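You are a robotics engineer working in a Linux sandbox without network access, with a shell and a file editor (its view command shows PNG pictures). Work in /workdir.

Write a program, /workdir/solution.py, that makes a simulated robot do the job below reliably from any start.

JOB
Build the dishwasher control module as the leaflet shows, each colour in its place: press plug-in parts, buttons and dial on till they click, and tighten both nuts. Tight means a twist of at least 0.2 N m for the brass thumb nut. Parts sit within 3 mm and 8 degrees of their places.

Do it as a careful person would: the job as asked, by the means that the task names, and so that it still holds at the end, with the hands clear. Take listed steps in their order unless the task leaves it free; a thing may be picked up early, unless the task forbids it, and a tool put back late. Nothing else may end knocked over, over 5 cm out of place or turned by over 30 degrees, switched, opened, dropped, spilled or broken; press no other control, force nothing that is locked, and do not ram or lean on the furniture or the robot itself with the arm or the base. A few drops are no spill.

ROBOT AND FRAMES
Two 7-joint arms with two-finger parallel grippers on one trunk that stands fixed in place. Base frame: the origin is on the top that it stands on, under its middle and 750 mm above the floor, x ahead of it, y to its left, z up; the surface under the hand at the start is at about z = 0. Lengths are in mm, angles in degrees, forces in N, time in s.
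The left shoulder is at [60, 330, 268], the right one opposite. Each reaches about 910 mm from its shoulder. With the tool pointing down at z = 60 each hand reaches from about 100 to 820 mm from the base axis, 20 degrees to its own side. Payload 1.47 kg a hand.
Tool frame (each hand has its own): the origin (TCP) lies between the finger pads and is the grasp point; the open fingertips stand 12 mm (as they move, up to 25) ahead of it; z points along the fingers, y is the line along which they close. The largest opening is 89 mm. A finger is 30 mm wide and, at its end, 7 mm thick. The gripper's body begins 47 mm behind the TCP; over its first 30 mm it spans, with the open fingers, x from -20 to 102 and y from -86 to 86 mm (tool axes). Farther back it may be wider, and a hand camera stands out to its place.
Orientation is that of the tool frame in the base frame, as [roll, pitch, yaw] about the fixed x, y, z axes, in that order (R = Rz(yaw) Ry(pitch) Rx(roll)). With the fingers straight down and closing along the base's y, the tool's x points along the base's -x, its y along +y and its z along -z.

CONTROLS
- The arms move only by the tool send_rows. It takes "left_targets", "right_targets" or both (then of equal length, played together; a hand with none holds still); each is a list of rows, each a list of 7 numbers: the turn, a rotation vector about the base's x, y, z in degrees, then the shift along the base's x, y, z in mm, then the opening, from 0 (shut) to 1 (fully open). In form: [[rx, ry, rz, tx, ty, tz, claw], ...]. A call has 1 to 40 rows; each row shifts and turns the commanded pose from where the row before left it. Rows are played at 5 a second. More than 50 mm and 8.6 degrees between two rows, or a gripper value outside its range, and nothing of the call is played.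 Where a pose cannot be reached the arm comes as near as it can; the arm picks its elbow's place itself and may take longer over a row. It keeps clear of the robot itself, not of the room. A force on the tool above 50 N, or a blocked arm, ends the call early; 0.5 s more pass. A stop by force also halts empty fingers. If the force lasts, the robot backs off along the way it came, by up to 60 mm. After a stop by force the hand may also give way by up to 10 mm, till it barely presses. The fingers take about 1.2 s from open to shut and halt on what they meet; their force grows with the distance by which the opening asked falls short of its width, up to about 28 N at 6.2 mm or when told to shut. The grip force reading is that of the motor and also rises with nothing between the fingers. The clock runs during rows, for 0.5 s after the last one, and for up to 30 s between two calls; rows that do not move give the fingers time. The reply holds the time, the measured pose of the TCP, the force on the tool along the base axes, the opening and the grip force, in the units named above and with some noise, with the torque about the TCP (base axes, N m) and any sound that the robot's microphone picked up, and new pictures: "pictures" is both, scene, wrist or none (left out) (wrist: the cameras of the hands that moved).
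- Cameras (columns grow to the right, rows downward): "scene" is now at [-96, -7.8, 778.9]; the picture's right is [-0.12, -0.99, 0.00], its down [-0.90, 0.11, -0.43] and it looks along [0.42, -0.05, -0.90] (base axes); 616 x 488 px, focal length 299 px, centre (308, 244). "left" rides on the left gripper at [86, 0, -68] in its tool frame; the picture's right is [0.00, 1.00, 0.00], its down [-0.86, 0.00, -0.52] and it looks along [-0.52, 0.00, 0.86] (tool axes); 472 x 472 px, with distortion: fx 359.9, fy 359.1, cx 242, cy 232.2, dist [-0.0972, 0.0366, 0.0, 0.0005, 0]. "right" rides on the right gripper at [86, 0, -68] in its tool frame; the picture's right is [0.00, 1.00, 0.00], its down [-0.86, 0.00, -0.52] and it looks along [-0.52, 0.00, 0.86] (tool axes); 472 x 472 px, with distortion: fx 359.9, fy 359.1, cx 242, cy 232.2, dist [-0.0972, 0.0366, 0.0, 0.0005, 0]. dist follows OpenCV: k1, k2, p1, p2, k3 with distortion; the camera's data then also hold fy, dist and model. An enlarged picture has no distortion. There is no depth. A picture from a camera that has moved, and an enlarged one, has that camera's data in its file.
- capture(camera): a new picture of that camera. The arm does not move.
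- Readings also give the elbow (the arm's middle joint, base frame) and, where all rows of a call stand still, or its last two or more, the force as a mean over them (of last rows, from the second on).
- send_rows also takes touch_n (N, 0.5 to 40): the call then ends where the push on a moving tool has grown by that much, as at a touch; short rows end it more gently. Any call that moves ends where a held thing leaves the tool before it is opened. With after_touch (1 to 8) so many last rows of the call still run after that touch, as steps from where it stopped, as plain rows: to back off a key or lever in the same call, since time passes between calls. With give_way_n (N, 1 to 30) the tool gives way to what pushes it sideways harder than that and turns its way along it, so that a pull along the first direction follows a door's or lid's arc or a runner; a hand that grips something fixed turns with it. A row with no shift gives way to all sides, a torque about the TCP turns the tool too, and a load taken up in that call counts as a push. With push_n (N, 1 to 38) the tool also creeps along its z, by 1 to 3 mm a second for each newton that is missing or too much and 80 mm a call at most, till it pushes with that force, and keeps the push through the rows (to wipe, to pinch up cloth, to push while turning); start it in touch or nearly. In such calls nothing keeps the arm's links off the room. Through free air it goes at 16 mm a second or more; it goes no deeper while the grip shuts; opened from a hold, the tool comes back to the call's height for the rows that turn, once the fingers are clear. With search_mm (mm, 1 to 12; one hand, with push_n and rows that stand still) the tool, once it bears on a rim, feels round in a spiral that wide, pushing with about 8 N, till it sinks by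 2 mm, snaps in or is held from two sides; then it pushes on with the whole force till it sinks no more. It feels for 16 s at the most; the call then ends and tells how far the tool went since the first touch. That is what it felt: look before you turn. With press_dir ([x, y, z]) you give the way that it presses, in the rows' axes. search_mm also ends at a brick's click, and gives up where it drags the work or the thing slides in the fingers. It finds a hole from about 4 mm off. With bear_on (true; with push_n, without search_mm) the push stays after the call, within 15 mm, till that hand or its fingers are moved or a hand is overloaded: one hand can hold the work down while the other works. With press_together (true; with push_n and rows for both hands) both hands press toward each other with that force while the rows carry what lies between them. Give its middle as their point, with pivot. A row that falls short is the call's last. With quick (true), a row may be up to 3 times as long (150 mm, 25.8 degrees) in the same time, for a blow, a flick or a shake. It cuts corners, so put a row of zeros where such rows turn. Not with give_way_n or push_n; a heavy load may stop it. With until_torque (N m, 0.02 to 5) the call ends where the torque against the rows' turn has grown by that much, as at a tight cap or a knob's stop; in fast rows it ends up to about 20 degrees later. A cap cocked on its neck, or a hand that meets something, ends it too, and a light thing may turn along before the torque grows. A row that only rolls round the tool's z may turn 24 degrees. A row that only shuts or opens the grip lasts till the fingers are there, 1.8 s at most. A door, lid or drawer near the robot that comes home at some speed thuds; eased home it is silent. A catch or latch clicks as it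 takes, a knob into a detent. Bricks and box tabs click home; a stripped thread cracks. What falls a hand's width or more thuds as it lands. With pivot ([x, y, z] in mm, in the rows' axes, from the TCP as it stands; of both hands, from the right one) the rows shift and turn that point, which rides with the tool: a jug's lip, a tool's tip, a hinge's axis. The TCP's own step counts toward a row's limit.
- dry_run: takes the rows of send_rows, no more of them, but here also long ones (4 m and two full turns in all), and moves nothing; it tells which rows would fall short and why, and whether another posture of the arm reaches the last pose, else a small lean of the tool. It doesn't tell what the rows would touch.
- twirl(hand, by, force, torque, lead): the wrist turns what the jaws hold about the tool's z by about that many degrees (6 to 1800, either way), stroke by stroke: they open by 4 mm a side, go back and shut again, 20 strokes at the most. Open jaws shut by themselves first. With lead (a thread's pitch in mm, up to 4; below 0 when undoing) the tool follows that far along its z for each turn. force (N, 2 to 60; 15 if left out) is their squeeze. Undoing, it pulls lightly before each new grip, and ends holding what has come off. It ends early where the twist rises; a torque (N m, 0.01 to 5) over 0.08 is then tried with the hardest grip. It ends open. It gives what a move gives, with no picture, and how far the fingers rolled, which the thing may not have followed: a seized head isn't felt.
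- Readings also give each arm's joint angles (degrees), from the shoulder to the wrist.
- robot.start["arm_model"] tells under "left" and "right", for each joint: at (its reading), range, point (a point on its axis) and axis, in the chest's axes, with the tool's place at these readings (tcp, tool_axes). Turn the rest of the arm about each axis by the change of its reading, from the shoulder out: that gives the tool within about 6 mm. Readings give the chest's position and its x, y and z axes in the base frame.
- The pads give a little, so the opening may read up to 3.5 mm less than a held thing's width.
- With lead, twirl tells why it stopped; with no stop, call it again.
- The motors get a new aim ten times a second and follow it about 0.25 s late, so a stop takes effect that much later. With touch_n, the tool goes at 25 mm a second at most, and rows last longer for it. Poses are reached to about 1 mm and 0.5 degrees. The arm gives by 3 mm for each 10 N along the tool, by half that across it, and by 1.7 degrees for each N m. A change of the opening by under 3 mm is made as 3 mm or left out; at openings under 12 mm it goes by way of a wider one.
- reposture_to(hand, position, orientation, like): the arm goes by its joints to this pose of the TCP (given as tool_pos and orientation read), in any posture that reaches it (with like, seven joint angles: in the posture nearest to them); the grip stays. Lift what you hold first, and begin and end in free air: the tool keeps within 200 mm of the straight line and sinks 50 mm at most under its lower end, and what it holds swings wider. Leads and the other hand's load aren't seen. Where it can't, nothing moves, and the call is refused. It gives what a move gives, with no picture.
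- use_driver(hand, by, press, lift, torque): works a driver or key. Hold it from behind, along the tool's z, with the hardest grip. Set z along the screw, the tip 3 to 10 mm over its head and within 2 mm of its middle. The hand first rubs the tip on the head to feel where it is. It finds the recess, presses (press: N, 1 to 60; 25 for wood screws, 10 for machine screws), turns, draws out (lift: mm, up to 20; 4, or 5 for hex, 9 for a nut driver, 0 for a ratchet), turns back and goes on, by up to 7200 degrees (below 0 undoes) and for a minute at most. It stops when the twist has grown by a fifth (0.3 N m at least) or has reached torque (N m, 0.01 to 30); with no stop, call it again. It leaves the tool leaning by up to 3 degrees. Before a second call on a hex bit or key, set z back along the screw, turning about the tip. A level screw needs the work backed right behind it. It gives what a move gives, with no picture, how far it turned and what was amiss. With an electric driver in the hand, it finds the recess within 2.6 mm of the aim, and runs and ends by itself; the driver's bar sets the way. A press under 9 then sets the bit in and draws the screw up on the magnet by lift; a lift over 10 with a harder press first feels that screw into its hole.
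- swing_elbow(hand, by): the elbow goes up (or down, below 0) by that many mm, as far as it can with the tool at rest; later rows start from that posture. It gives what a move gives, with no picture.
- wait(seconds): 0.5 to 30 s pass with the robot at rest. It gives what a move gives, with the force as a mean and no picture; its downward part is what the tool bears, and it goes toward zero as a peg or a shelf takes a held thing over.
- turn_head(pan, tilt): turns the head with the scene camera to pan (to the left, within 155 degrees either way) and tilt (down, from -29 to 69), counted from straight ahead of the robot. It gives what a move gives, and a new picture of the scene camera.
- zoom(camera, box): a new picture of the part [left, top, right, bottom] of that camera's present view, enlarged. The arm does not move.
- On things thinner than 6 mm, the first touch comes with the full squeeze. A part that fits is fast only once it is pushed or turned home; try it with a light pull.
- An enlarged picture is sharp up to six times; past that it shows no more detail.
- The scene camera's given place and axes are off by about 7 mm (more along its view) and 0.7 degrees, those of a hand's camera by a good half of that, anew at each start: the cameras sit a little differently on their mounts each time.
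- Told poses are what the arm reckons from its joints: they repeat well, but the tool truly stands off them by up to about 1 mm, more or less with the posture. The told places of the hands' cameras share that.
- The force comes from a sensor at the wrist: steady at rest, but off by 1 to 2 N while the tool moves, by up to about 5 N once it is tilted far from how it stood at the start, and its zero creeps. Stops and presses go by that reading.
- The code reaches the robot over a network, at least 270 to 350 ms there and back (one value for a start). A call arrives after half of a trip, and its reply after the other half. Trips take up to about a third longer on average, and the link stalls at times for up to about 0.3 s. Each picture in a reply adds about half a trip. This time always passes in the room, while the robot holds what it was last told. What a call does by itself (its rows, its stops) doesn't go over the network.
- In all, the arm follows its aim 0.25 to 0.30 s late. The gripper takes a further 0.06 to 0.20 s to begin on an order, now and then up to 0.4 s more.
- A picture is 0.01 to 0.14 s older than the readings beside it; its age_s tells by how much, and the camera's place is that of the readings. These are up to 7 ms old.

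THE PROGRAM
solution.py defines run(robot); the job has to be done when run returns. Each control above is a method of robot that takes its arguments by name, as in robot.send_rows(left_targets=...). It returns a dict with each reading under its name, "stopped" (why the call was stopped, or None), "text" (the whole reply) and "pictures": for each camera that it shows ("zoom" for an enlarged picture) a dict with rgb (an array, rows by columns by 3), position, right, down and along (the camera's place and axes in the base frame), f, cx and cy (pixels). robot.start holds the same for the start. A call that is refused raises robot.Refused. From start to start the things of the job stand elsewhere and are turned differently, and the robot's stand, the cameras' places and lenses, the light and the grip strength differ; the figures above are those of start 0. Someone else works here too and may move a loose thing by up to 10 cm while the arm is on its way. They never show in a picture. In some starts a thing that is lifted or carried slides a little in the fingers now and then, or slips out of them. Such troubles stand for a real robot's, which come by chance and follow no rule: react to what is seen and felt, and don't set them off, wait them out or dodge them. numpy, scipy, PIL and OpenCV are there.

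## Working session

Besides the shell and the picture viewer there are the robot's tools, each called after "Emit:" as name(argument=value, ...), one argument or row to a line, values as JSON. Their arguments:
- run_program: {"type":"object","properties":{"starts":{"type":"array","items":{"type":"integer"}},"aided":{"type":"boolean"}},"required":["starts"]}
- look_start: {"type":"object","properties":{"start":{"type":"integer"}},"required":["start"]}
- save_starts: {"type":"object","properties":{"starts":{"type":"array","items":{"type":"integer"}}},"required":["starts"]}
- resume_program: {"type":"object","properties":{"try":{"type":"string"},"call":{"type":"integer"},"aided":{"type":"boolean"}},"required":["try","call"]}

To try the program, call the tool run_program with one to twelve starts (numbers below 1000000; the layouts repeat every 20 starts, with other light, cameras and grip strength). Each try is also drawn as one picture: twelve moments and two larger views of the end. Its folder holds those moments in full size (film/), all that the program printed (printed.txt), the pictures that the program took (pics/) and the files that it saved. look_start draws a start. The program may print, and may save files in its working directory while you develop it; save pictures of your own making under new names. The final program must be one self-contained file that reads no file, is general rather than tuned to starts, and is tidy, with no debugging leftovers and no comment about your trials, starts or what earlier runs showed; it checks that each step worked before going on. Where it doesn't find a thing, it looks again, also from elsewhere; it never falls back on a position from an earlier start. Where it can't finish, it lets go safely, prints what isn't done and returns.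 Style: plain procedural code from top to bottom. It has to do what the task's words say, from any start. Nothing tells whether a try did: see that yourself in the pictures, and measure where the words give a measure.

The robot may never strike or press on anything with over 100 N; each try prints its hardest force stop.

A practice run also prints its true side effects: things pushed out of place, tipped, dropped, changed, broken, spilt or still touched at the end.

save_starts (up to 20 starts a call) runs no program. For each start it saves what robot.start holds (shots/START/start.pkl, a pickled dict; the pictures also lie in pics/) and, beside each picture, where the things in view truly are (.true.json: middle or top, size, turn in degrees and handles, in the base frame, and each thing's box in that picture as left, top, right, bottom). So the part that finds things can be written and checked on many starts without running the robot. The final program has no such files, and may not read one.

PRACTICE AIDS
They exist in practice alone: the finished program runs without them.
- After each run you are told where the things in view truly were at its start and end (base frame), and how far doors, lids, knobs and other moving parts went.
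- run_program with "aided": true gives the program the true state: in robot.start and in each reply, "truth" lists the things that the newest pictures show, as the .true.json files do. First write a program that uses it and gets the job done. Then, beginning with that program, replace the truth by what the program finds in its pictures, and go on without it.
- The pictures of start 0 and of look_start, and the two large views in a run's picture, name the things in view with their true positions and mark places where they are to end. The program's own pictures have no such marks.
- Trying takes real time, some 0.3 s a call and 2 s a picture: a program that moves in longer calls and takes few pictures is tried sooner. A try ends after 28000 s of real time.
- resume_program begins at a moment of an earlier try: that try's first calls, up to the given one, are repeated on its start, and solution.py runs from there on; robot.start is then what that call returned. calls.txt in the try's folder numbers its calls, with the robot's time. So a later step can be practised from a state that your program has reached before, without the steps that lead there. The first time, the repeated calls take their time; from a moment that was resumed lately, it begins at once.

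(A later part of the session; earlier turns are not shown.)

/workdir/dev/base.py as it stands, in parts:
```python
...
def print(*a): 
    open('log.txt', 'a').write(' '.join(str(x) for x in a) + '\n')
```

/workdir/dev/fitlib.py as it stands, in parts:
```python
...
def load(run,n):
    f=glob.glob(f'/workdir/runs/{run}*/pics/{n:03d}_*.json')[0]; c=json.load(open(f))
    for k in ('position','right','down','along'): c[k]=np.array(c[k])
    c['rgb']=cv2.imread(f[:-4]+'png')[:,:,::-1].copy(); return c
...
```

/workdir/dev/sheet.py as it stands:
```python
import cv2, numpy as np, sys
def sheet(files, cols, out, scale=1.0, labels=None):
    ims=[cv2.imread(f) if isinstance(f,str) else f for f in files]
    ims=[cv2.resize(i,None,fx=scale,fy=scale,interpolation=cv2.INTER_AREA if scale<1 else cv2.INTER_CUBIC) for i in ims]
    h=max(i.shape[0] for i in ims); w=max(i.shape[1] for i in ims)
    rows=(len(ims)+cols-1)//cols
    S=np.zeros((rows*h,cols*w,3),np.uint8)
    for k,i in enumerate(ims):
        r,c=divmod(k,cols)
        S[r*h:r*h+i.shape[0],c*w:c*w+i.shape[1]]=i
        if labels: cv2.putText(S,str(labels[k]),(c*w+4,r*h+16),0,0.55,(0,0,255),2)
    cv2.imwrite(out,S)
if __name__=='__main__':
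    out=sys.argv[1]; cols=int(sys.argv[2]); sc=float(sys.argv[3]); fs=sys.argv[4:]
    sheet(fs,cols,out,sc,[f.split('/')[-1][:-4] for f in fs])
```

View /workdir/dev/s1.png

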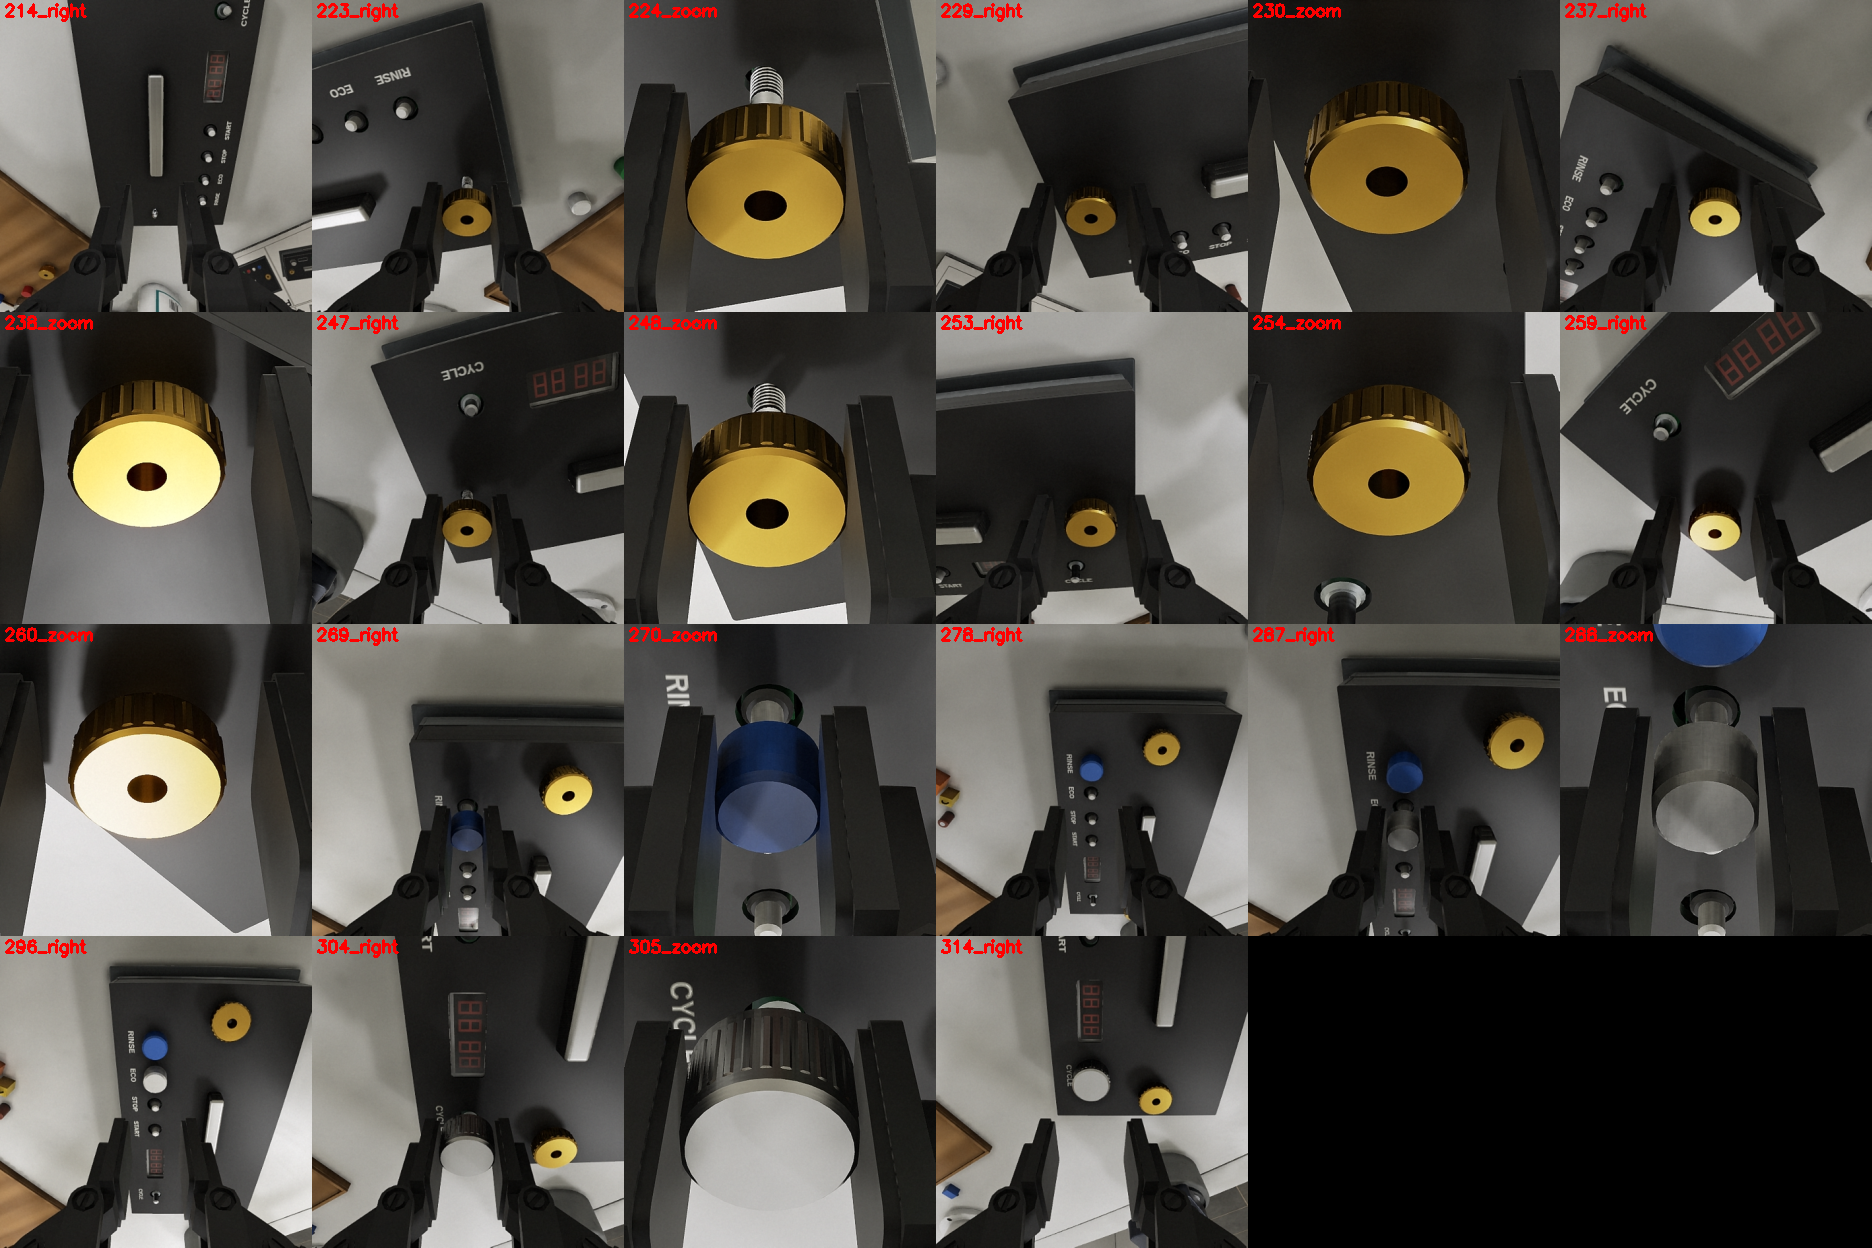

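```bash
cd /workdir; python3 dev/sheet.py dev/s2.png 5 0.62 $(for i in $(seq 0 19); do echo shots/$i/pics/000_scene.png; done); ls runs/011_start0/film; python3 - <<'E'
import json,glob
names=set()
for f in glob.glob('/workdir/shots/*/pics/*.true.json'):
    for t in json.load(open(f))['things']:
        if t['name'] not in names: names.add(t['name']); print(t['name'],t['size'],f.split('/')[3])
        if 'leaflet' in t['name'] or 'spray' in t['name'] or 'parts board' in t['name']: print('    ',f.split('/')[3],t['name'],t['centre'],t['size'],t['yaw'],t['tilt'])
E
```

```text
00_226s.png
01_256s.png
02_270s.png
03_303s.png
04_337s.png
05_374s.png
06_413s.png
07_504s.png
08_646s.png
09_756s.png
10_797s.png
11_855s.png
control housing [280.0, 160.0, 59.0] 3
green circuit board [240.0, 120.0, 43.0] 3
control fascia [264.0, 144.0, 42.0] 3
plug-in relay [20.0, 16.0, 22.0] 3
round board fuse [12.0, 12.0, 18.0] 3
timer display [46.0, 20.0, 22.0] 3
board buzzer [18.0, 18.0, 17.0] 3
white coding plug [14.0, 12.0, 18.0] 3
blue coding plug [14.0, 12.0, 18.0] 3
yellow coding plug [14.0, 12.0, 18.0] 3
brass thumb nut [26.0, 25.0, 15.0] 3
blue button cap [18.0, 18.0, 13.0] 3
control module leaflet [420.0, 193.0, 265.0] 8
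     8 control module leaflet [565.0, -13.0, 133.0] [420.0, 193.0, 265.0] -93.0 0
spray bottle [111.0, 58.0, 270.0] 8
     8 spray bottle [560.0, -332.0, 135.0] [111.0, 58.0, 270.0] -18.0 0
     8 control module leaflet [565.0, -13.0, 133.0] [420.0, 193.0, 265.0] -93.0 0
     8 spray bottle [560.0, -332.0, 135.0] [111.0, 58.0, 270.0] -18.0 0
     8 control module leaflet [565.0, -13.0, 133.0] [420.0, 193.0, 265.0] -93.0 0
     8 spray bottle [560.0, -332.0, 135.0] [111.0, 58.0, 270.0] -18.0 0
red button cap [18.0, 18.0, 13.0] 5
     9 control module leaflet [536.0, -5.0, 133.0] [420.0, 193.0, 265.0] -88.0 0
     9 spray bottle [536.0, -289.0, 135.0] [111.0, 58.0, 270.0] 31.0 0
     9 control module leaflet [536.0, -5.0, 133.0] [420.0, 193.0, 265.0] -88.0 0
     9 spray bottle [536.0, -289.0, 135.0] [111.0, 58.0, 270.0] 31.0 0
     9 control module leaflet [536.0, -5.0, 133.0] [420.0, 193.0, 265.0] -88.0 0
     9 spray bottle [536.0, -289.0, 135.0] [111.0, 58.0, 270.0] 31.0 0
green button cap [18.0, 18.0, 13.0] 2
cycle dial [28.0, 28.0, 18.0] 2
white button cap [18.0, 18.0, 13.0] 11
     6 control module leaflet [552.0, -65.0, 133.0] [420.0, 193.0, 265.0] -93.0 0Traceback (most recent call last):
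  File "<stdin>", line 5, in <module>
KeyError: 'size'
```

View /workdir/runs/011_start0/film.png

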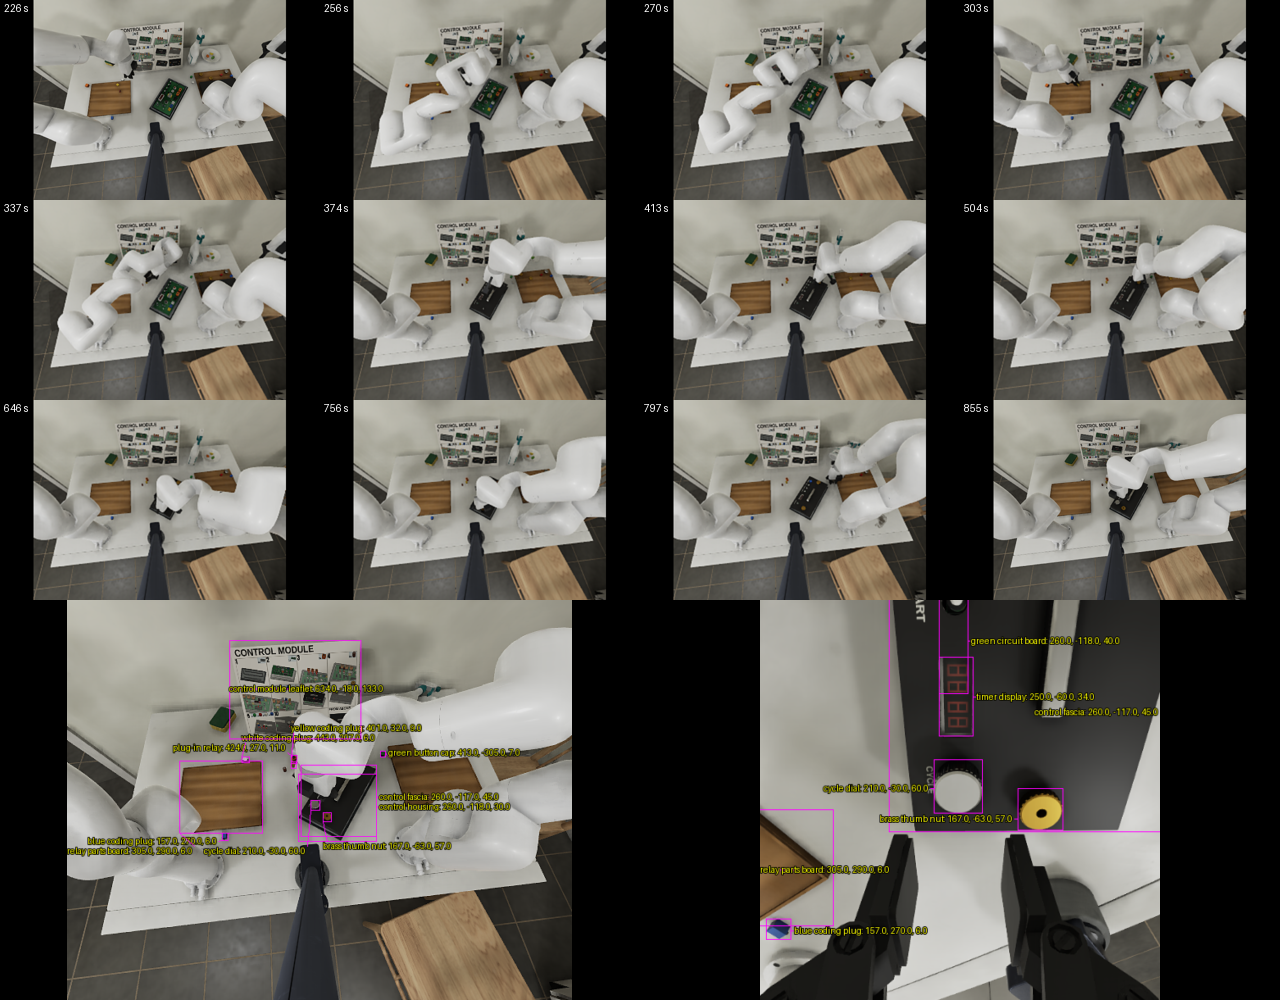

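View /workdir/dev/s2.png

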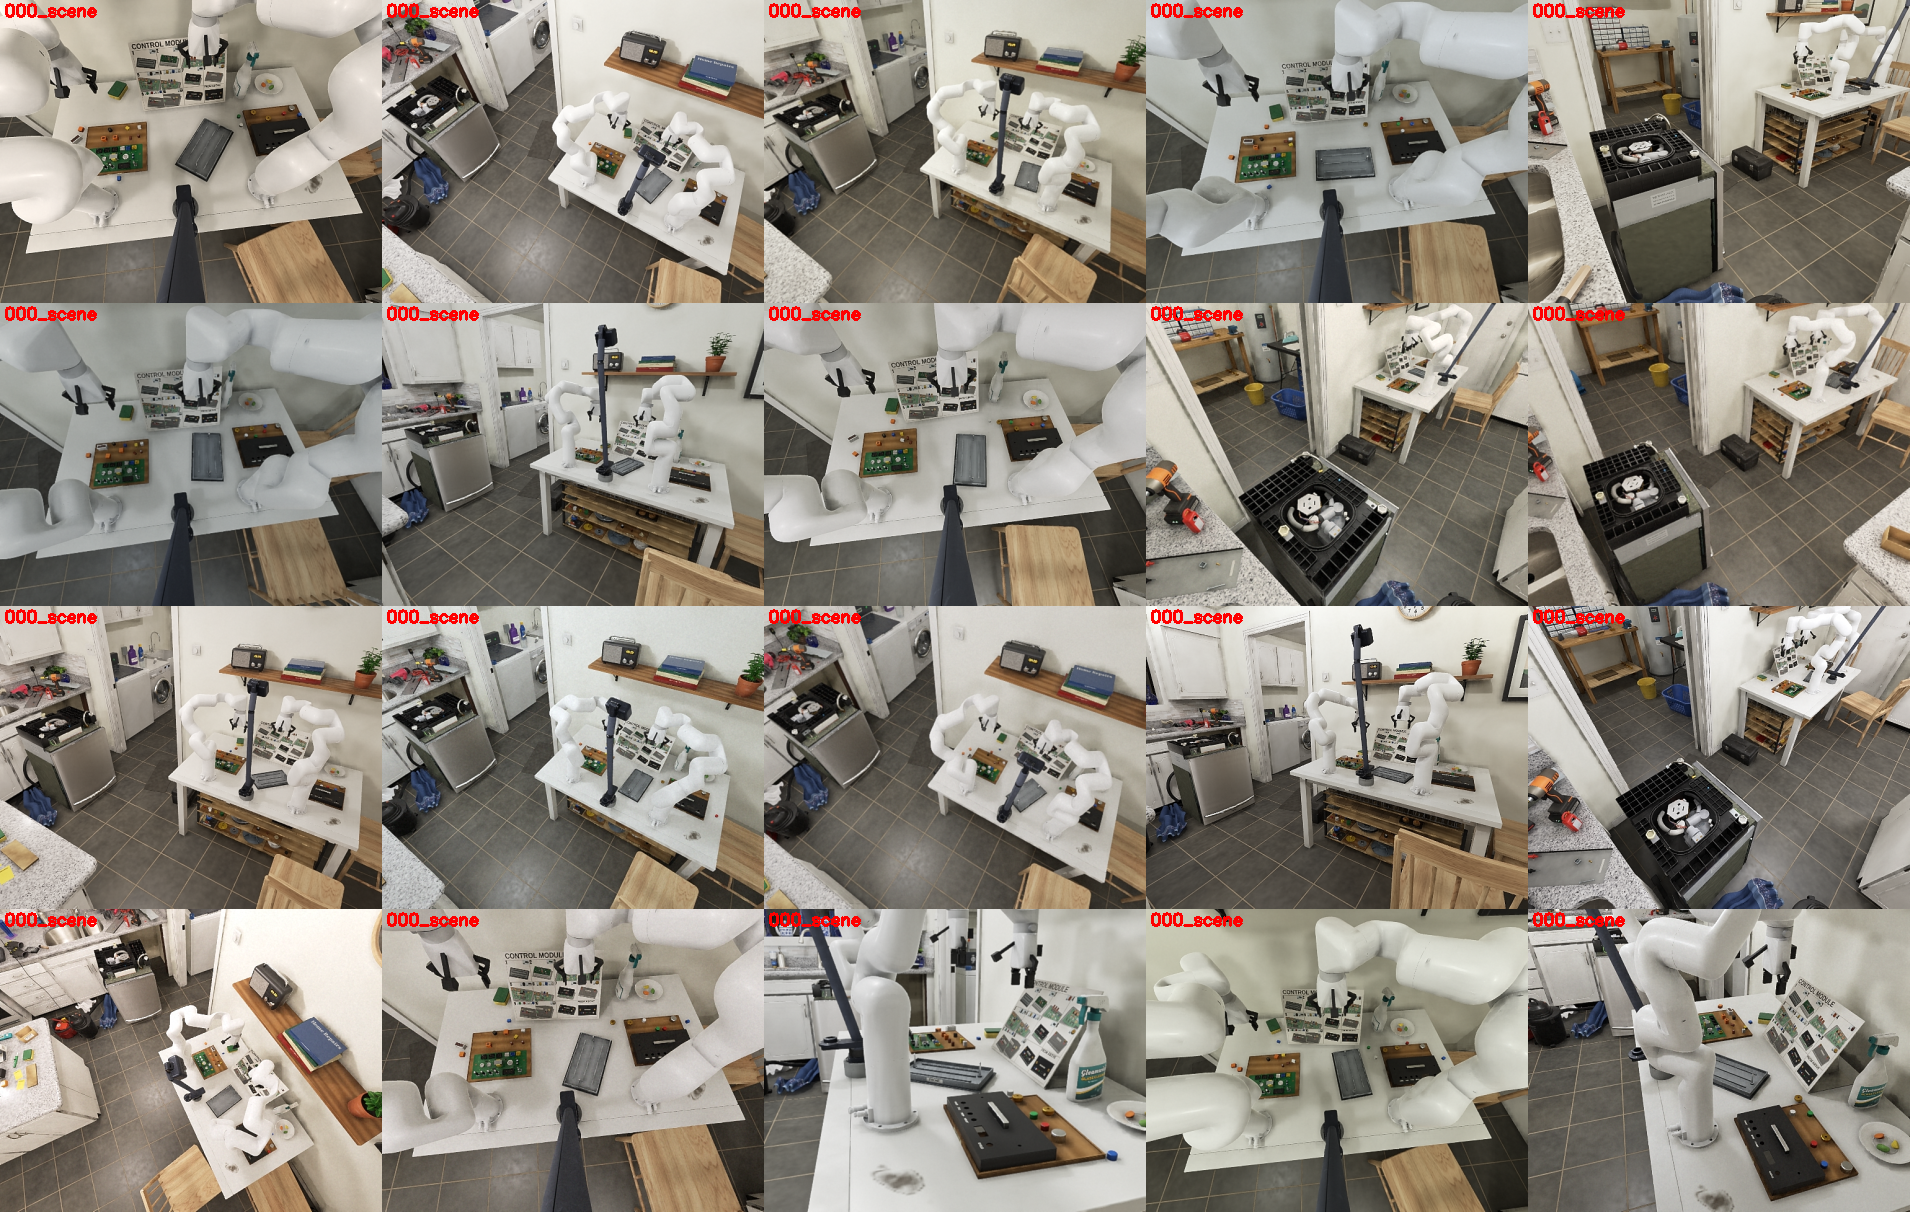

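```bash
cd /workdir
cat > dev/e10.py <<'E'
import numpy as np, cv2, pickle, time
from scipy.spatial.transform import Rotation as Rot
S = {'log': []}
SH = {'left': np.array([60., 330.]), 'right': np.array([60., -330.])}
def Rz(a): return Rot.from_euler('z', a, degrees=True).as_matrix()
def Ry(a): return Rot.from_euler('y', a, degrees=True).as_matrix()
def tool(az, tilt=0.): return Rz(az) @ Ry(-tilt) @ np.diag([1., -1., -1.])
def wrap(a): return (a + 180) % 360 - 180
def heading(v): return np.degrees(np.arctan2(v[1], v[0]))
CAM_P = np.array([86.4, 0, -67.5]); CAM_R = np.array([[0, 1, 0], [-.857, 0, -.5153], [-.5153, 0, .857]]).T
def log(*a): open('log.txt', 'a').write(' '.join(str(x) for x in a) + '\n')
def note(r, tag=None):
    if 'left_tool_pos' in r: S['r'] = r
    for c in r.get('pictures', {}).values():
        c = dict(c); c['rgb'] = cv2.imencode('.png', c['rgb'])[1]; S['log'].append((tag, {k: v for k, v in S['r'].items() if k not in ('pictures', 'text', 'truth')}, c))
    for t in r.get('truth', []): S.setdefault('truth', {})[(t['name'], tuple(t.get('centre', [])))] = t
    return r
def pose(h): return np.array(S['r'][h+'_tool_pos'], float), Rot.from_euler('xyz', S['r'][h+'_orientation'], degrees=True).as_matrix()
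def go(robot, h, p, az, tilt, claw=1., tag=None, **kw):
    p0, R0 = pose(h); az0 = heading(R0[:, 1]) + 90; t0 = np.degrees(np.arcsin(R0[2, 0])); p = np.array(p, float)
    j7 = S['r'][h+'_joint angles'][6] * (1 if h == 'left' else -1); o0 = heading(p0[:2] - SH[h]); o1 = heading(p[:2] - SH[h])
    az0 = o0 + j7 + wrap(az0 - o0 - j7); az = o1 + wrap(az - o1)
    n = int(np.ceil(max(np.linalg.norm(p - p0) / 48, np.hypot(az - az0, tilt - t0) / 8, 1)))
    Rs = [R0] + [tool(az0 + (az - az0) * k / n, t0 + (tilt - t0) * k / n) for k in range(1, n + 1)]
    rows = [[float(x) for x in np.r_[Rot.from_matrix(b @ a.T).as_rotvec(degrees=True), (p - p0) / n, claw]] for a, b in zip(Rs, Rs[1:])] + [[0, 0, 0, 0, 0, 0, claw]]
    t = time.time(); d = robot.dry_run(**{h+'_targets': rows[:40]})['text']; t = time.time() - t
    while len(rows) > 40: note(robot.send_rows(**{h+'_targets': rows[:40]})); rows = rows[40:]
    r = note(robot.send_rows(**{h+'_targets': rows}, **kw), tag)
    log(h, r['clock'], p.round(), round(az), tilt, 'err', (pose(h)[0] - p).round(1), r[h+'_joint angles'], r['stopped'], round(t, 2), d[:200] if 'every' not in d else '')
    return r
def zoom(robot, h, P, size, tag):
    p, R = pose(h); q = (np.array(P) - p - R @ CAM_P) @ (R @ CAM_R); x = q[:2] / q[2]; r2 = x @ x
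    u, v = np.array([242, 232.2]) + 359.5 * x * (1 - .0972 * r2 + .0366 * r2 * r2); half = max(39.5, size / 2 * 360 / q[2])
    u, v = np.clip([u, v], half, 472 - half)
    note(robot.zoom(camera=h, box=[float(u - half), float(v - half), float(u + half), float(v + half)]), tag)
def run(robot):
    note(robot.start, 'start')
    for h in ('left', 'right'):
        p, R = pose(h); go(robot, h, [min(p[0], 320), p[1], 330], heading(R[:, 1]) + 90, 0)
    T = [t for t in S['truth'].values() if 'centre' in t]
    H = np.array([t['centre'] for t in T if t['name'] == 'control housing'][0]) * [1, 1, 0]
    for h, ys in (('right', (-600, -380, -160)), ('left', (60, 270, 500))):
        if h == 'left': go(robot, 'right', [280, -620, 320], -50, 0)
        for k, y in enumerate(ys):
            R = tool(0, 28); p = np.array([345, y, 420]) - R @ CAM_P
            if k == 0:
                o = heading(p[:2] - SH[h]); sg = -1 if h == 'left' else 1
                try: note(robot.reposture_to(hand=h, position=[float(x) for x in p], orientation=[float(x) for x in Rot.from_matrix(R).as_euler('xyz', degrees=True)], like=[float(x) for x in (sg * o, -40, 0, 130, 0, 60, sg * o)]))
                except robot.Refused as e: log('refused', e)
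            go(robot, h, p, 0, 28, tag='survey', pictures='wrist')
            T = [t for t in S['truth'].values() if 'centre' in t]
            for t in T:
                if max(t.get('size', [99])) < 50 and min(abs(t['centre'][1] - np.array([-600, -380, -160, 60, 270, 500]))) == abs(t['centre'][1] - y): zoom(robot, h, t['centre'], 80, ('far', t))
    for h in ('left', 'right'):
        o = heading(H[:2] - SH[h])
        for az in (o - 75, o + 75):
            R = tool(az, 15); go(robot, h, H + R[:, 0] * -25 - 330 * R @ CAM_R[:, 2] - R @ CAM_P, az, 15, tag='calib', pictures='wrist')
        for t in T:
            c = np.array(t['centre'])
            if max(t.get('size', [99])) < 50 and (c[1] > 0) == (h == 'left') and np.linalg.norm(c[:2] - SH[h]) > 230:
                o = heading(c[:2] - SH[h]); az = t['yaw'] + (90 if t['tilt'] > 45 else 0)
                az = min((az, az + 180), key=lambda a: abs(abs(wrap(a - o)) - 110))
                if h == 'right': az = o - 110 if c[1] < -300 else o + 110
                go(robot, h, c + [0, 0, 95], az, 0, .4); zoom(robot, h, c, 70, ('near', t))
        go(robot, h, [280, SH[h][1] * 1.88, 320], 50 * np.sign(SH[h][1]), 0)
    pickle.dump((S['log'], list(S['truth'].values())), open('log.pkl', 'wb'))
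E
cp dev/e10.py solution.py
```

```text
(no output)
```

Emit:
run_program(
  starts=[0,1,2,3,4,5,6,7,8,9],
  aided=true,
)

```text
start 0: the program ran to its end; ended at 123 s after 84 calls; force stops 0; side effects: none; picture: runs/012_start0/film.png
truly, at the start (base frame, mm): control housing middle [261.0, -117.0, 30.0], turned 144.0 degrees; green circuit board middle [251.0, 290.0, 30.0], turned -90.0 degrees; control fascia middle [276.0, -477.0, 29.0], turned -88.0 degrees; plug-in relay middle [421.0, 462.0, 8.0], turned 74.0 degrees; plug-in relay middle [349.0, 342.0, 19.0], turned -90.0 degrees; plug-in relay middle [349.0, 290.0, 19.0], turned -90.0 degrees; round board fuse middle [344.0, 224.0, 14.0], turned -179.0 degrees; round board fuse middle [349.0, 186.0, 17.0], turned -90.0 degrees; timer display middle [364.0, 474.0, 11.0], turned -47.0 degrees; board buzzer middle [397.0, 320.0, 17.0], turned -90.0 degrees; white coding plug middle [397.0, 182.0, 17.0], turned -90.0 degrees; blue coding plug middle [157.0, 270.0, 6.0], turned -89.0 degrees; yellow coding plug middle [399.0, 239.0, 14.0], turned 139.0 degrees; brass thumb nut middle [420.0, -376.0, 16.0], turned -88.0 degrees; brass thumb nut middle [377.0, -441.0, 16.0], turned -90.0 degrees; blue button cap middle [384.0, -600.0, 15.0], turned 21.0 degrees
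truly, at the end (base frame, mm): control housing middle [261.0, -117.0, 30.0], turned 144.0 degrees; green circuit board middle [251.0, 290.0, 30.0], turned -90.0 degrees; control fascia middle [276.0, -477.0, 29.0], turned -88.0 degrees; plug-in relay middle [421.0, 462.0, 8.0], turned 74.0 degrees; plug-in relay middle [349.0, 342.0, 19.0], turned -90.0 degrees; plug-in relay middle [349.0, 290.0, 19.0], turned -90.0 degrees; round board fuse middle [344.0, 224.0, 14.0], turned -179.0 degrees; timer display middle [364.0, 474.0, 11.0], turned -47.0 degrees; board buzzer middle [397.0, 320.0, 17.0], turned -90.0 degrees; white coding plug middle [397.0, 182.0, 17.0], turned -90.0 degrees; blue coding plug middle [157.0, 270.0, 6.0], turned -89.0 degrees; yellow coding plug middle [399.0, 239.0, 14.0], turned 139.0 degrees; brass thumb nut middle [420.0, -376.0, 16.0], turned -88.0 degrees; brass thumb nut middle [377.0, -441.0, 16.0], turned -90.0 degrees; blue button cap middle [384.0, -600.0, 15.0], turned 21.0 degrees; white button cap middle [362.0, -305.0, 7.0], turned 177.0 degrees

start 1: the program ran to its end; ended at 139 s after 94 calls; force stops 0; side effects: none; picture: runs/012_start1/film.png
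truly, at the start (base frame, mm): control housing middle [258.0, -117.0, 30.0], turned -17.0 degrees; green circuit board middle [222.0, 297.0, 30.0], turned -89.0 degrees; control fascia middle [269.0, -463.0, 29.0], turned -93.0 degrees; plug-in relay middle [356.0, 473.0, 8.0], turned 46.0 degrees; plug-in relay middle [318.0, 352.0, 19.0], turned -89.0 degrees; plug-in relay middle [312.0, 288.0, 16.0], turned 79.0 degrees; round board fuse middle [321.0, 248.0, 17.0], turned -89.0 degrees; round board fuse middle [322.0, 196.0, 17.0], turned -89.0 degrees; timer display middle [365.0, 397.0, 19.0], turned -89.0 degrees; board buzzer middle [367.0, 331.0, 17.0], turned -89.0 degrees; white coding plug middle [370.0, 193.0, 17.0], turned -89.0 degrees; blue coding plug middle [349.0, 272.0, 14.0], turned 61.0 degrees; yellow coding plug middle [369.0, 237.0, 17.0], turned -89.0 degrees; brass thumb nut middle [420.0, -376.0, 16.0], turned -93.0 degrees; cycle dial middle [412.0, -554.0, 17.0], turned -91.0 degrees; control module leaflet middle [545.0, -52.0, 133.0], turned -92.0 degrees
truly, at the end (base frame, mm): control housing middle [258.0, -117.0, 30.0], turned -17.0 degrees; green circuit board middle [222.0, 297.0, 30.0], turned -89.0 degrees; control fascia middle [269.0, -463.0, 29.0], turned -93.0 degrees; timer display middle [365.0, 397.0, 19.0], turned -89.0 degrees; brass thumb nut middle [420.0, -376.0, 16.0], turned -93.0 degrees; brass thumb nut middle [384.0, -455.0, 16.0], turned -9.0 degrees; blue button cap middle [380.0, -591.0, 15.0], turned 3.0 degrees; white button cap middle [379.0, -392.0, 15.0], turned -93.0 degrees; red button cap middle [373.0, -495.0, 15.0], turned -93.0 degrees; green button cap middle [409.0, -299.0, 7.0],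 turned 47.0 degrees; cycle dial middle [412.0, -554.0, 17.0], turned -91.0 degrees; fascia parts board middle [315.0, -466.0, 6.0], turned -93.0 degrees; scrap saucer middle [584.0, -541.0, 10.0], turned -9.0 degrees

start 2: the program ran to its end; ended at 144 s after 92 calls; force stops 0; side effects: none; picture: runs/012_start2/film.png
truly, at the start (base frame, mm): control housing middle [247.0, -158.0, 30.0], turned -175.0 degrees; green circuit board middle [251.0, 290.0, 30.0], turned -90.0 degrees; control fascia middle [274.0, -471.0, 29.0], turned -93.0 degrees; plug-in relay middle [349.0, 394.0, 19.0], turned -90.0 degrees; plug-in relay middle [397.0, 359.0, 16.0], turned -48.0 degrees; plug-in relay middle [356.0, 282.0, 16.0], turned -155.0 degrees; round board fuse middle [349.0, 238.0, 17.0], turned -90.0 degrees; round board fuse middle [365.0, 173.0, 14.0], turned 161.0 degrees; timer display middle [321.0, 477.0, 11.0], turned -83.0 degrees; board buzzer middle [397.0, 320.0, 17.0], turned -90.0 degrees; white coding plug middle [397.0, 182.0, 17.0], turned -90.0 degrees; blue coding plug middle [475.0, 312.0, 6.0], turned 163.0 degrees; yellow coding plug middle [397.0, 226.0, 17.0], turned -90.0 degrees; brass thumb nut middle [426.0, -479.0, 16.0], turned 0.0 degrees; green button cap middle [427.0, -283.0, 7.0], turned 135.0 degrees; cycle dial middle [412.0, -580.0, 17.0], turned -93.0 degrees
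truly, at the end (base frame, mm): control housing middle [247.0, -158.0, 30.0], turned -175.0 degrees; green circuit board middle [251.0, 290.0, 30.0], turned -90.0 degrees; control fascia middle [274.0, -471.0, 29.0], turned -93.0 degrees; brass thumb nut middle [425.0, -432.0, 16.0], turned 85.0 degrees; brass thumb nut middle [426.0, -479.0, 16.0], turned 0.0 degrees; blue button cap middle [375.0, -556.0, 15.0], turned -93.0 degrees; white button cap middle [240.0, -301.0, 7.0], turned -98.0 degrees; red button cap middle [372.0, -522.0, 15.0], turned -7.0 degrees; green button cap middle [427.0, -283.0, 7.0], turned 135.0 degrees; cycle dial middle [412.0, -580.0, 17.0], turned -93.0 degrees; fascia parts board middle [320.0, -474.0, 6.0], turned -93.0 degrees; spray bottle trigger middle [528.0, -345.0, 225.0], turned to -0.0 degrees (shut 0.0, open 20.0); scrap saucer middle [572.0, -506.0, 10.0], turned 21.0 degrees
truly, parts that move: spray bottle trigger turns from 0 (shut) to 20 (open) degrees: -0 at the start, -0 to -0 on the way, -0 at the end

start 3: the program ran to its end; ended at 123 s after 81 calls; force stops 0; side effects: none; picture: runs/012_start3/film.png
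truly, at the start (base frame, mm): control housing middle [218.0, -85.0, 30.0], turned -93.0 degrees; green circuit board middle [251.0, 290.0, 30.0], turned -90.0 degrees; control fascia middle [259.0, -455.0, 29.0], turned -90.0 degrees; plug-in relay middle [314.0, 463.0, 8.0], turned 164.0 degrees; plug-in relay middle [349.0, 342.0, 19.0], turned -90.0 degrees; plug-in relay middle [477.0, 303.0, 8.0], turned -97.0 degrees; round board fuse middle [333.0, 252.0, 14.0], turned 28.0 degrees; round board fuse middle [371.0, 198.0, 14.0], turned 118.0 degrees; timer display middle [386.0, 381.0, 19.0], turned 83.0 degrees; board buzzer middle [397.0, 320.0, 17.0], turned -90.0 degrees; white coding plug middle [379.0, 173.0, 14.0], turned -178.0 degrees; blue coding plug middle [143.0, 271.0, 6.0], turned -146.0 degrees; yellow coding plug middle [346.0, 171.0, 14.0], turned -162.0 degrees; brass thumb nut middle [428.0, -231.0, 8.0], turned 119.0 degrees; brass thumb nut middle [404.0, -329.0, 16.0], turned -87.0 degrees; blue button cap middle [399.0, -480.0, 15.0], turned -176.0 degrees
truly, at the end (base frame, mm): control housing middle [218.0, -85.0, 30.0], turned -93.0 degrees; green circuit board middle [251.0, 290.0, 30.0], turned -90.0 degrees; control fascia middle [259.0, -455.0, 29.0], turned -90.0 degrees; plug-in relay middle [314.0, 463.0, 8.0], turned 164.0 degrees; plug-in relay middle [349.0, 342.0, 19.0], turned -90.0 degrees; plug-in relay middle [477.0, 303.0, 8.0], turned -97.0 degrees; timer display middle [386.0, 381.0, 19.0], turned 83.0 degrees; board buzzer middle [397.0, 320.0, 17.0], turned -90.0 degrees; white coding plug middle [379.0, 173.0, 14.0], turned -178.0 degrees; blue coding plug middle [143.0, 271.0, 6.0], turned -146.0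 degrees; yellow coding plug middle [346.0, 171.0, 14.0], turned -162.0 degrees; brass thumb nut middle [428.0, -231.0, 8.0], turned 119.0 degrees; brass thumb nut middle [404.0, -329.0, 16.0], turned -87.0 degrees; blue button cap middle [399.0, -480.0, 15.0], turned -176.0 degrees; white button cap middle [359.0, -415.0, 15.0], turned -39.0 degrees; red button cap middle [446.0, -438.0, 7.0], turned -163.0 degrees

start 4: the program ran to its end; ended at 165 s after 112 calls; force stops 0; side effects: none; picture: runs/012_start4/film.png
truly, at the start (base frame, mm): control housing middle [170.0, 59.0, 30.0], turned 77.0 degrees; green circuit board middle [201.0, 440.0, 30.0], turned -90.0 degrees; control fascia middle [220.0, -324.0, 29.0], turned -92.0 degrees; plug-in relay middle [282.0, 624.0, 8.0], turned 126.0 degrees; plug-in relay middle [299.0, 492.0, 19.0], turned -90.0 degrees; plug-in relay middle [299.0, 440.0, 19.0], turned -90.0 degrees; timer display middle [315.0, 546.0, 19.0], turned -45.0 degrees; board buzzer middle [347.0, 470.0, 17.0], turned -90.0 degrees; blue coding plug middle [429.0, 413.0, 6.0], turned -32.0 degrees; yellow coding plug middle [347.0, 376.0, 17.0], turned -90.0 degrees; spray bottle middle [550.0, -188.0, 135.0], turned 4.0 degrees; carrot top middle [517.0, -352.0, 12.0], turned -176.0 degrees; lemon peel middle [542.0, -389.0, 13.0], turned 64.0 degrees; scrap saucer middle [520.0, -378.0, 10.0], turned -26.0 degrees; celery stub middle [500.0, -391.0, 12.0], turned -56.0 degrees; fascia parts board middle [266.0, -326.0, 6.0], turned -92.0 degrees
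truly, at the end (base frame, mm): control housing middle [170.0, 59.0, 30.0], turned 77.0 degrees; green circuit board middle [201.0, 440.0, 30.0], turned -90.0 degrees; control fascia middle [220.0, -324.0, 29.0], turned -92.0 degrees; brass thumb nut middle [379.0, -98.0, 8.0], turned -93.0 degrees; brass thumb nut middle [329.0, -252.0, 16.0], turned -66.0 degrees; blue button cap middle [324.0, -406.0, 15.0], turned -92.0 degrees; white button cap middle [319.0, -113.0, 7.0], turned -58.0 degrees; red button cap middle [325.0, -354.0, 15.0], turned -92.0 degrees; green button cap middle [327.0, -302.0, 15.0], turned -92.0 degrees; cycle dial middle [361.0, -429.0, 17.0], turned -92.0 degrees; relay parts board middle [255.0, 440.0, 6.0], turned -90.0 degrees; fascia parts board middle [266.0, -326.0, 6.0], turned -92.0 degrees; dish sponge middle [551.0, 454.0, 16.0]

start 5: the program ran to its end; ended at 142 s after 92 calls; force stops 0; side effects: none; picture: runs/012_start5/film.png
truly, at the start (base frame, mm): control housing middle [274.0, -156.0, 30.0], turned 171.0 degrees; green circuit board middle [236.0, 287.0, 30.0], turned -91.0 degrees; control fascia middle [259.0, -470.0, 29.0], turned -90.0 degrees; plug-in relay middle [350.0, 456.0, 8.0], turned 92.0 degrees; plug-in relay middle [328.0, 350.0, 16.0], turned 84.0 degrees; plug-in relay middle [354.0, 284.0, 16.0], turned 92.0 degrees; round board fuse middle [330.0, 216.0, 14.0], turned 106.0 degrees; round board fuse middle [333.0, 183.0, 17.0], turned -91.0 degrees; timer display middle [383.0, 382.0, 19.0], turned -91.0 degrees; board buzzer middle [400.0, 328.0, 17.0], turned 36.0 degrees; white coding plug middle [381.0, 178.0, 17.0], turned -91.0 degrees; blue coding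 plug middle [382.0, 266.0, 17.0], turned -91.0 degrees; yellow coding plug middle [378.0, 209.0, 14.0], turned -85.0 degrees; brass thumb nut middle [404.0, -350.0, 16.0], turned -25.0 degrees; brass thumb nut middle [405.0, -436.0, 16.0], turned -90.0 degrees; red button cap middle [380.0, -504.0, 15.0], turned -99.0 degrees
truly, at the end (base frame, mm): control housing middle [274.0, -156.0, 30.0], turned 171.0 degrees; green circuit board middle [236.0, 287.0, 30.0], turned -91.0 degrees; control fascia middle [259.0, -470.0, 29.0], turned -90.0 degrees; plug-in relay middle [350.0, 456.0, 8.0], turned 92.0 degrees; plug-in relay middle [328.0, 350.0, 16.0], turned 84.0 degrees; plug-in relay middle [354.0, 284.0, 16.0], turned 92.0 degrees; timer display middle [383.0, 382.0, 19.0], turned -91.0 degrees; board buzzer middle [400.0, 328.0, 17.0], turned 36.0 degrees; white coding plug middle [381.0, 178.0, 17.0], turned -91.0 degrees; blue coding plug middle [382.0, 266.0, 17.0], turned -91.0 degrees; yellow coding plug middle [378.0, 209.0, 14.0], turned -85.0 degrees; brass thumb nut middle [404.0, -350.0, 16.0], turned -25.0 degrees; brass thumb nut middle [405.0, -436.0, 16.0], turned -90.0 degrees; blue button cap middle [415.0, -520.0, 15.0], turned -64.0 degrees; white button cap middle [365.0, -392.0, 15.0], turned -90.0 degrees; red button cap middle [380.0, -504.0, 15.0], turned -99.0 degrees

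start 6: the program ran to its end; ended at 162 s after 101 calls; force stops 0; side effects: none; picture: runs/012_start6/film.png
truly, at the start (base frame, mm): control housing middle [251.0, -55.0, 30.0], turned -18.0 degrees; green circuit board middle [251.0, 290.0, 30.0], turned -90.0 degrees; control fascia middle [260.0, -461.0, 29.0], turned -88.0 degrees; board buzzer middle [397.0, 320.0, 17.0], turned -90.0 degrees; white coding plug middle [397.0, 182.0, 17.0], turned -90.0 degrees; blue coding plug middle [468.0, 289.0, 6.0], turned 95.0 degrees; yellow coding plug middle [397.0, 226.0, 17.0], turned -90.0 degrees; brass thumb nut middle [372.0, -252.0, 8.0], turned -78.0 degrees; cycle dial middle [408.0, -556.0, 17.0], turned -88.0 degrees; control module leaflet middle [552.0, -65.0, 133.0], turned -93.0 degrees; dish sponge middle [575.0, 250.0, 16.0]; spray bottle trigger middle [542.0, -367.0, 225.0], turned to -0.0 degrees (shut 0.0, open 20.0); relay parts board middle [305.0, 290.0, 6.0], turned -90.0 degrees; spray bottle middle [578.0, -360.0, 135.0], turned 12.0 degrees
truly, at the end (base frame, mm): control housing middle [251.0, -55.0, 30.0], turned -18.0 degrees; green circuit board middle [251.0, 290.0, 30.0], turned -90.0 degrees; control fascia middle [260.0, -461.0, 29.0], turned -88.0 degrees; brass thumb nut middle [372.0, -252.0, 8.0], turned -78.0 degrees; brass thumb nut middle [405.0, -422.0, 16.0], turned -88.0 degrees; blue button cap middle [419.0, -503.0, 15.0], turned -46.0 degrees; white button cap middle [400.0, -349.0, 15.0], turned 95.0 degrees; red button cap middle [376.0, -499.0, 15.0], turned 56.0 degrees; green button cap middle [365.0, -431.0, 15.0], turned -88.0 degrees; cycle dial middle [408.0, -556.0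, 17.0], turned -88.0 degrees; fascia parts board middle [306.0, -460.0, 6.0], turned -88.0 degrees; spray bottle trigger middle [542.0, -367.0, 225.0], turned to -0.0 degrees (shut 0.0, open 20.0)
truly, parts that move: spray bottle trigger turns from 0 (shut) to 20 (open) degrees: -0 at the start, -0 to -0 on the way, -0 at the end

start 7: the program ran to its end; ended at 136 s after 87 calls; force stops 0; side effects: none; picture: runs/012_start7/film.png
truly, at the start (base frame, mm): control housing middle [219.0, -116.0, 30.0], turned 170.0 degrees; green circuit board middle [251.0, 290.0, 30.0], turned -90.0 degrees; control fascia middle [259.0, -455.0, 29.0], turned -90.0 degrees; plug-in relay middle [310.0, 462.0, 8.0], turned 138.0 degrees; plug-in relay middle [349.0, 342.0, 19.0], turned -90.0 degrees; plug-in relay middle [490.0, 280.0, 8.0], turned 76.0 degrees; round board fuse middle [341.0, 180.0, 14.0], turned -32.0 degrees; round board fuse middle [370.0, 195.0, 14.0], turned 23.0 degrees; timer display middle [403.0, 484.0, 11.0], turned -60.0 degrees; board buzzer middle [397.0, 320.0, 17.0], turned -90.0 degrees; white coding plug middle [360.0, 223.0, 14.0], turned -12.0 degrees; blue coding plug middle [397.0, 270.0, 17.0], turned -90.0 degrees; yellow coding plug middle [397.0, 226.0, 17.0], turned -90.0 degrees; brass thumb nut middle [358.0, -384.0, 16.0], turned 178.0 degrees; brass thumb nut middle [416.0, -305.0, 10.0], turned -148.0 degrees; blue button cap middle [365.0, -533.0, 15.0], turned -90.0 degrees
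truly, at the end (base frame, mm): control housing middle [219.0, -116.0, 30.0], turned 170.0 degrees; green circuit board middle [251.0, 290.0, 30.0], turned -90.0 degrees; control fascia middle [259.0, -455.0, 29.0], turned -90.0 degrees; plug-in relay middle [310.0, 462.0, 8.0], turned 138.0 degrees; plug-in relay middle [349.0, 342.0, 19.0], turned -90.0 degrees; plug-in relay middle [490.0, 280.0, 8.0], turned 76.0 degrees; timer display middle [403.0, 484.0, 11.0], turned -60.0 degrees; board buzzer middle [397.0, 320.0, 17.0], turned -90.0 degrees; white coding plug middle [360.0, 223.0, 14.0], turned -12.0 degrees; blue coding plug middle [397.0, 270.0, 17.0], turned -90.0 degrees; brass thumb nut middle [358.0, -384.0, 16.0], turned 178.0 degrees; brass thumb nut middle [416.0, -305.0, 10.0], turned -148.0 degrees; blue button cap middle [365.0, -533.0, 15.0], turned -90.0 degrees; white button cap middle [435.0, -256.0, 7.0], turned -58.0 degrees; red button cap middle [379.0, -480.0, 15.0], turned -21.0 degrees; green button cap middle [404.0, -368.0, 15.0], turned 90.0 degrees

start 8: the program ran to its end; ended at 115 s after 88 calls; force stops 0; side effects: none; picture: runs/012_start8/film.png
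truly, at the start (base frame, mm): control housing middle [273.0, -106.0, 30.0], turned -14.0 degrees; green circuit board middle [251.0, 290.0, 30.0], turned -90.0 degrees; control fascia middle [268.0, -472.0, 29.0], turned -98.0 degrees; plug-in relay middle [374.0, 414.0, 16.0], turned 1.0 degrees; plug-in relay middle [349.0, 342.0, 19.0], turned -90.0 degrees; plug-in relay middle [349.0, 290.0, 19.0], turned -90.0 degrees; round board fuse middle [349.0, 238.0, 17.0], turned -90.0 degrees; round board fuse middle [349.0, 186.0, 17.0], turned -90.0 degrees; timer display middle [374.0, 483.0, 11.0], turned -103.0 degrees; board buzzer middle [397.0, 320.0, 17.0], turned -90.0 degrees; white coding plug middle [397.0, 182.0, 17.0], turned -90.0 degrees; blue coding plug middle [480.0, 266.0, 6.0], turned -169.0 degrees; yellow coding plug middle [397.0, 226.0, 17.0], turned -90.0 degrees; brass thumb nut middle [427.0, -263.0, 8.0], turned -24.0 degrees; control module leaflet middle [565.0, -13.0, 133.0], turned -93.0 degrees; spray bottle middle [560.0, -332.0, 135.0], turned -18.0 degrees
truly, at the end (base frame, mm): control housing middle [273.0, -106.0, 30.0], turned -14.0 degrees; green circuit board middle [251.0, 290.0, 30.0], turned -90.0 degrees; control fascia middle [268.0, -472.0, 29.0], turned -98.0 degrees; timer display middle [374.0, 483.0, 11.0], turned -103.0 degrees; brass thumb nut middle [427.0, -263.0, 8.0], turned -24.0 degrees; brass thumb nut middle [385.0, -472.0, 16.0], turned -110.0 degrees; blue button cap middle [363.0, -563.0, 15.0], turned -98.0 degrees; white button cap middle [285.0, -300.0, 7.0], turned -148.0 degrees; red button cap middle [370.0, -512.0, 15.0], turned -98.0 degrees; green button cap middle [403.0, -377.0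, 15.0], turned -138.0 degrees; cycle dial middle [397.0, -590.0, 17.0], turned -98.0 degrees; fascia parts board middle [314.0, -478.0, 6.0], turned -98.0 degrees; scrap saucer middle [571.0, -523.0, 10.0], turned 7.0 degrees

start 9: the program ran to its end; ended at 133 s after 91 calls; force stops 0; side effects: none; picture: runs/012_start9/film.png
truly, at the start (base frame, mm): control housing middle [182.0, -88.0, 30.0], turned -75.0 degrees; green circuit board middle [201.0, 340.0, 30.0], turned -90.0 degrees; control fascia middle [233.0, -412.0, 29.0], turned -87.0 degrees; plug-in relay middle [272.0, 518.0, 8.0], turned 116.0 degrees; plug-in relay middle [299.0, 392.0, 19.0], turned -90.0 degrees; plug-in relay middle [441.0, 312.0, 8.0], turned -167.0 degrees; round board fuse middle [299.0, 288.0, 17.0], turned -90.0 degrees; round board fuse middle [299.0, 236.0, 17.0], turned -90.0 degrees; timer display middle [370.0, 532.0, 11.0], turned 130.0 degrees; board buzzer middle [347.0, 370.0, 17.0], turned -90.0 degrees; white coding plug middle [328.0, 247.0, 14.0], turned -19.0 degrees; blue coding plug middle [283.0, 328.0, 14.0], turned -150.0 degrees; yellow coding plug middle [357.0, 261.0, 14.0], turned -67.0 degrees; brass thumb nut middle [375.0, -201.0, 8.0], turned 22.0 degrees; control module leaflet middle [536.0, -5.0, 133.0], turned -88.0 degrees; spray bottle middle [536.0, -289.0, 135.0], turned 31.0 degrees
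truly, at the end (base frame, mm): control housing middle [182.0, -88.0, 30.0], turned -75.0 degrees; green circuit board middle [201.0, 340.0, 30.0], turned -90.0 degrees; control fascia middle [233.0, -412.0, 29.0], turned -87.0 degrees; timer display middle [370.0, 532.0, 11.0], turned 130.0 degrees; brass thumb nut middle [384.0, -330.0, 16.0], turned 42.0 degrees; brass thumb nut middle [375.0, -201.0, 8.0], turned 22.0 degrees; blue button cap middle [343.0, -485.0, 15.0], turned -87.0 degrees; white button cap middle [328.0, -372.0, 15.0], turned -101.0 degrees; red button cap middle [386.0, -437.0, 15.0], turned 103.0 degrees; green button cap middle [384.0, -399.0, 15.0], turned 48.0 degrees; cycle dial middle [382.0, -505.0, 17.0], turned -87.0 degrees; fascia parts board middle [279.0, -410.0, 6.0], turned -87.0 degrees; relay parts board middle [255.0, 340.0, 6.0], turned -90.0 degrees; scrap saucer middle [529.0, -476.0, 10.0], turned 3.0 degrees
```

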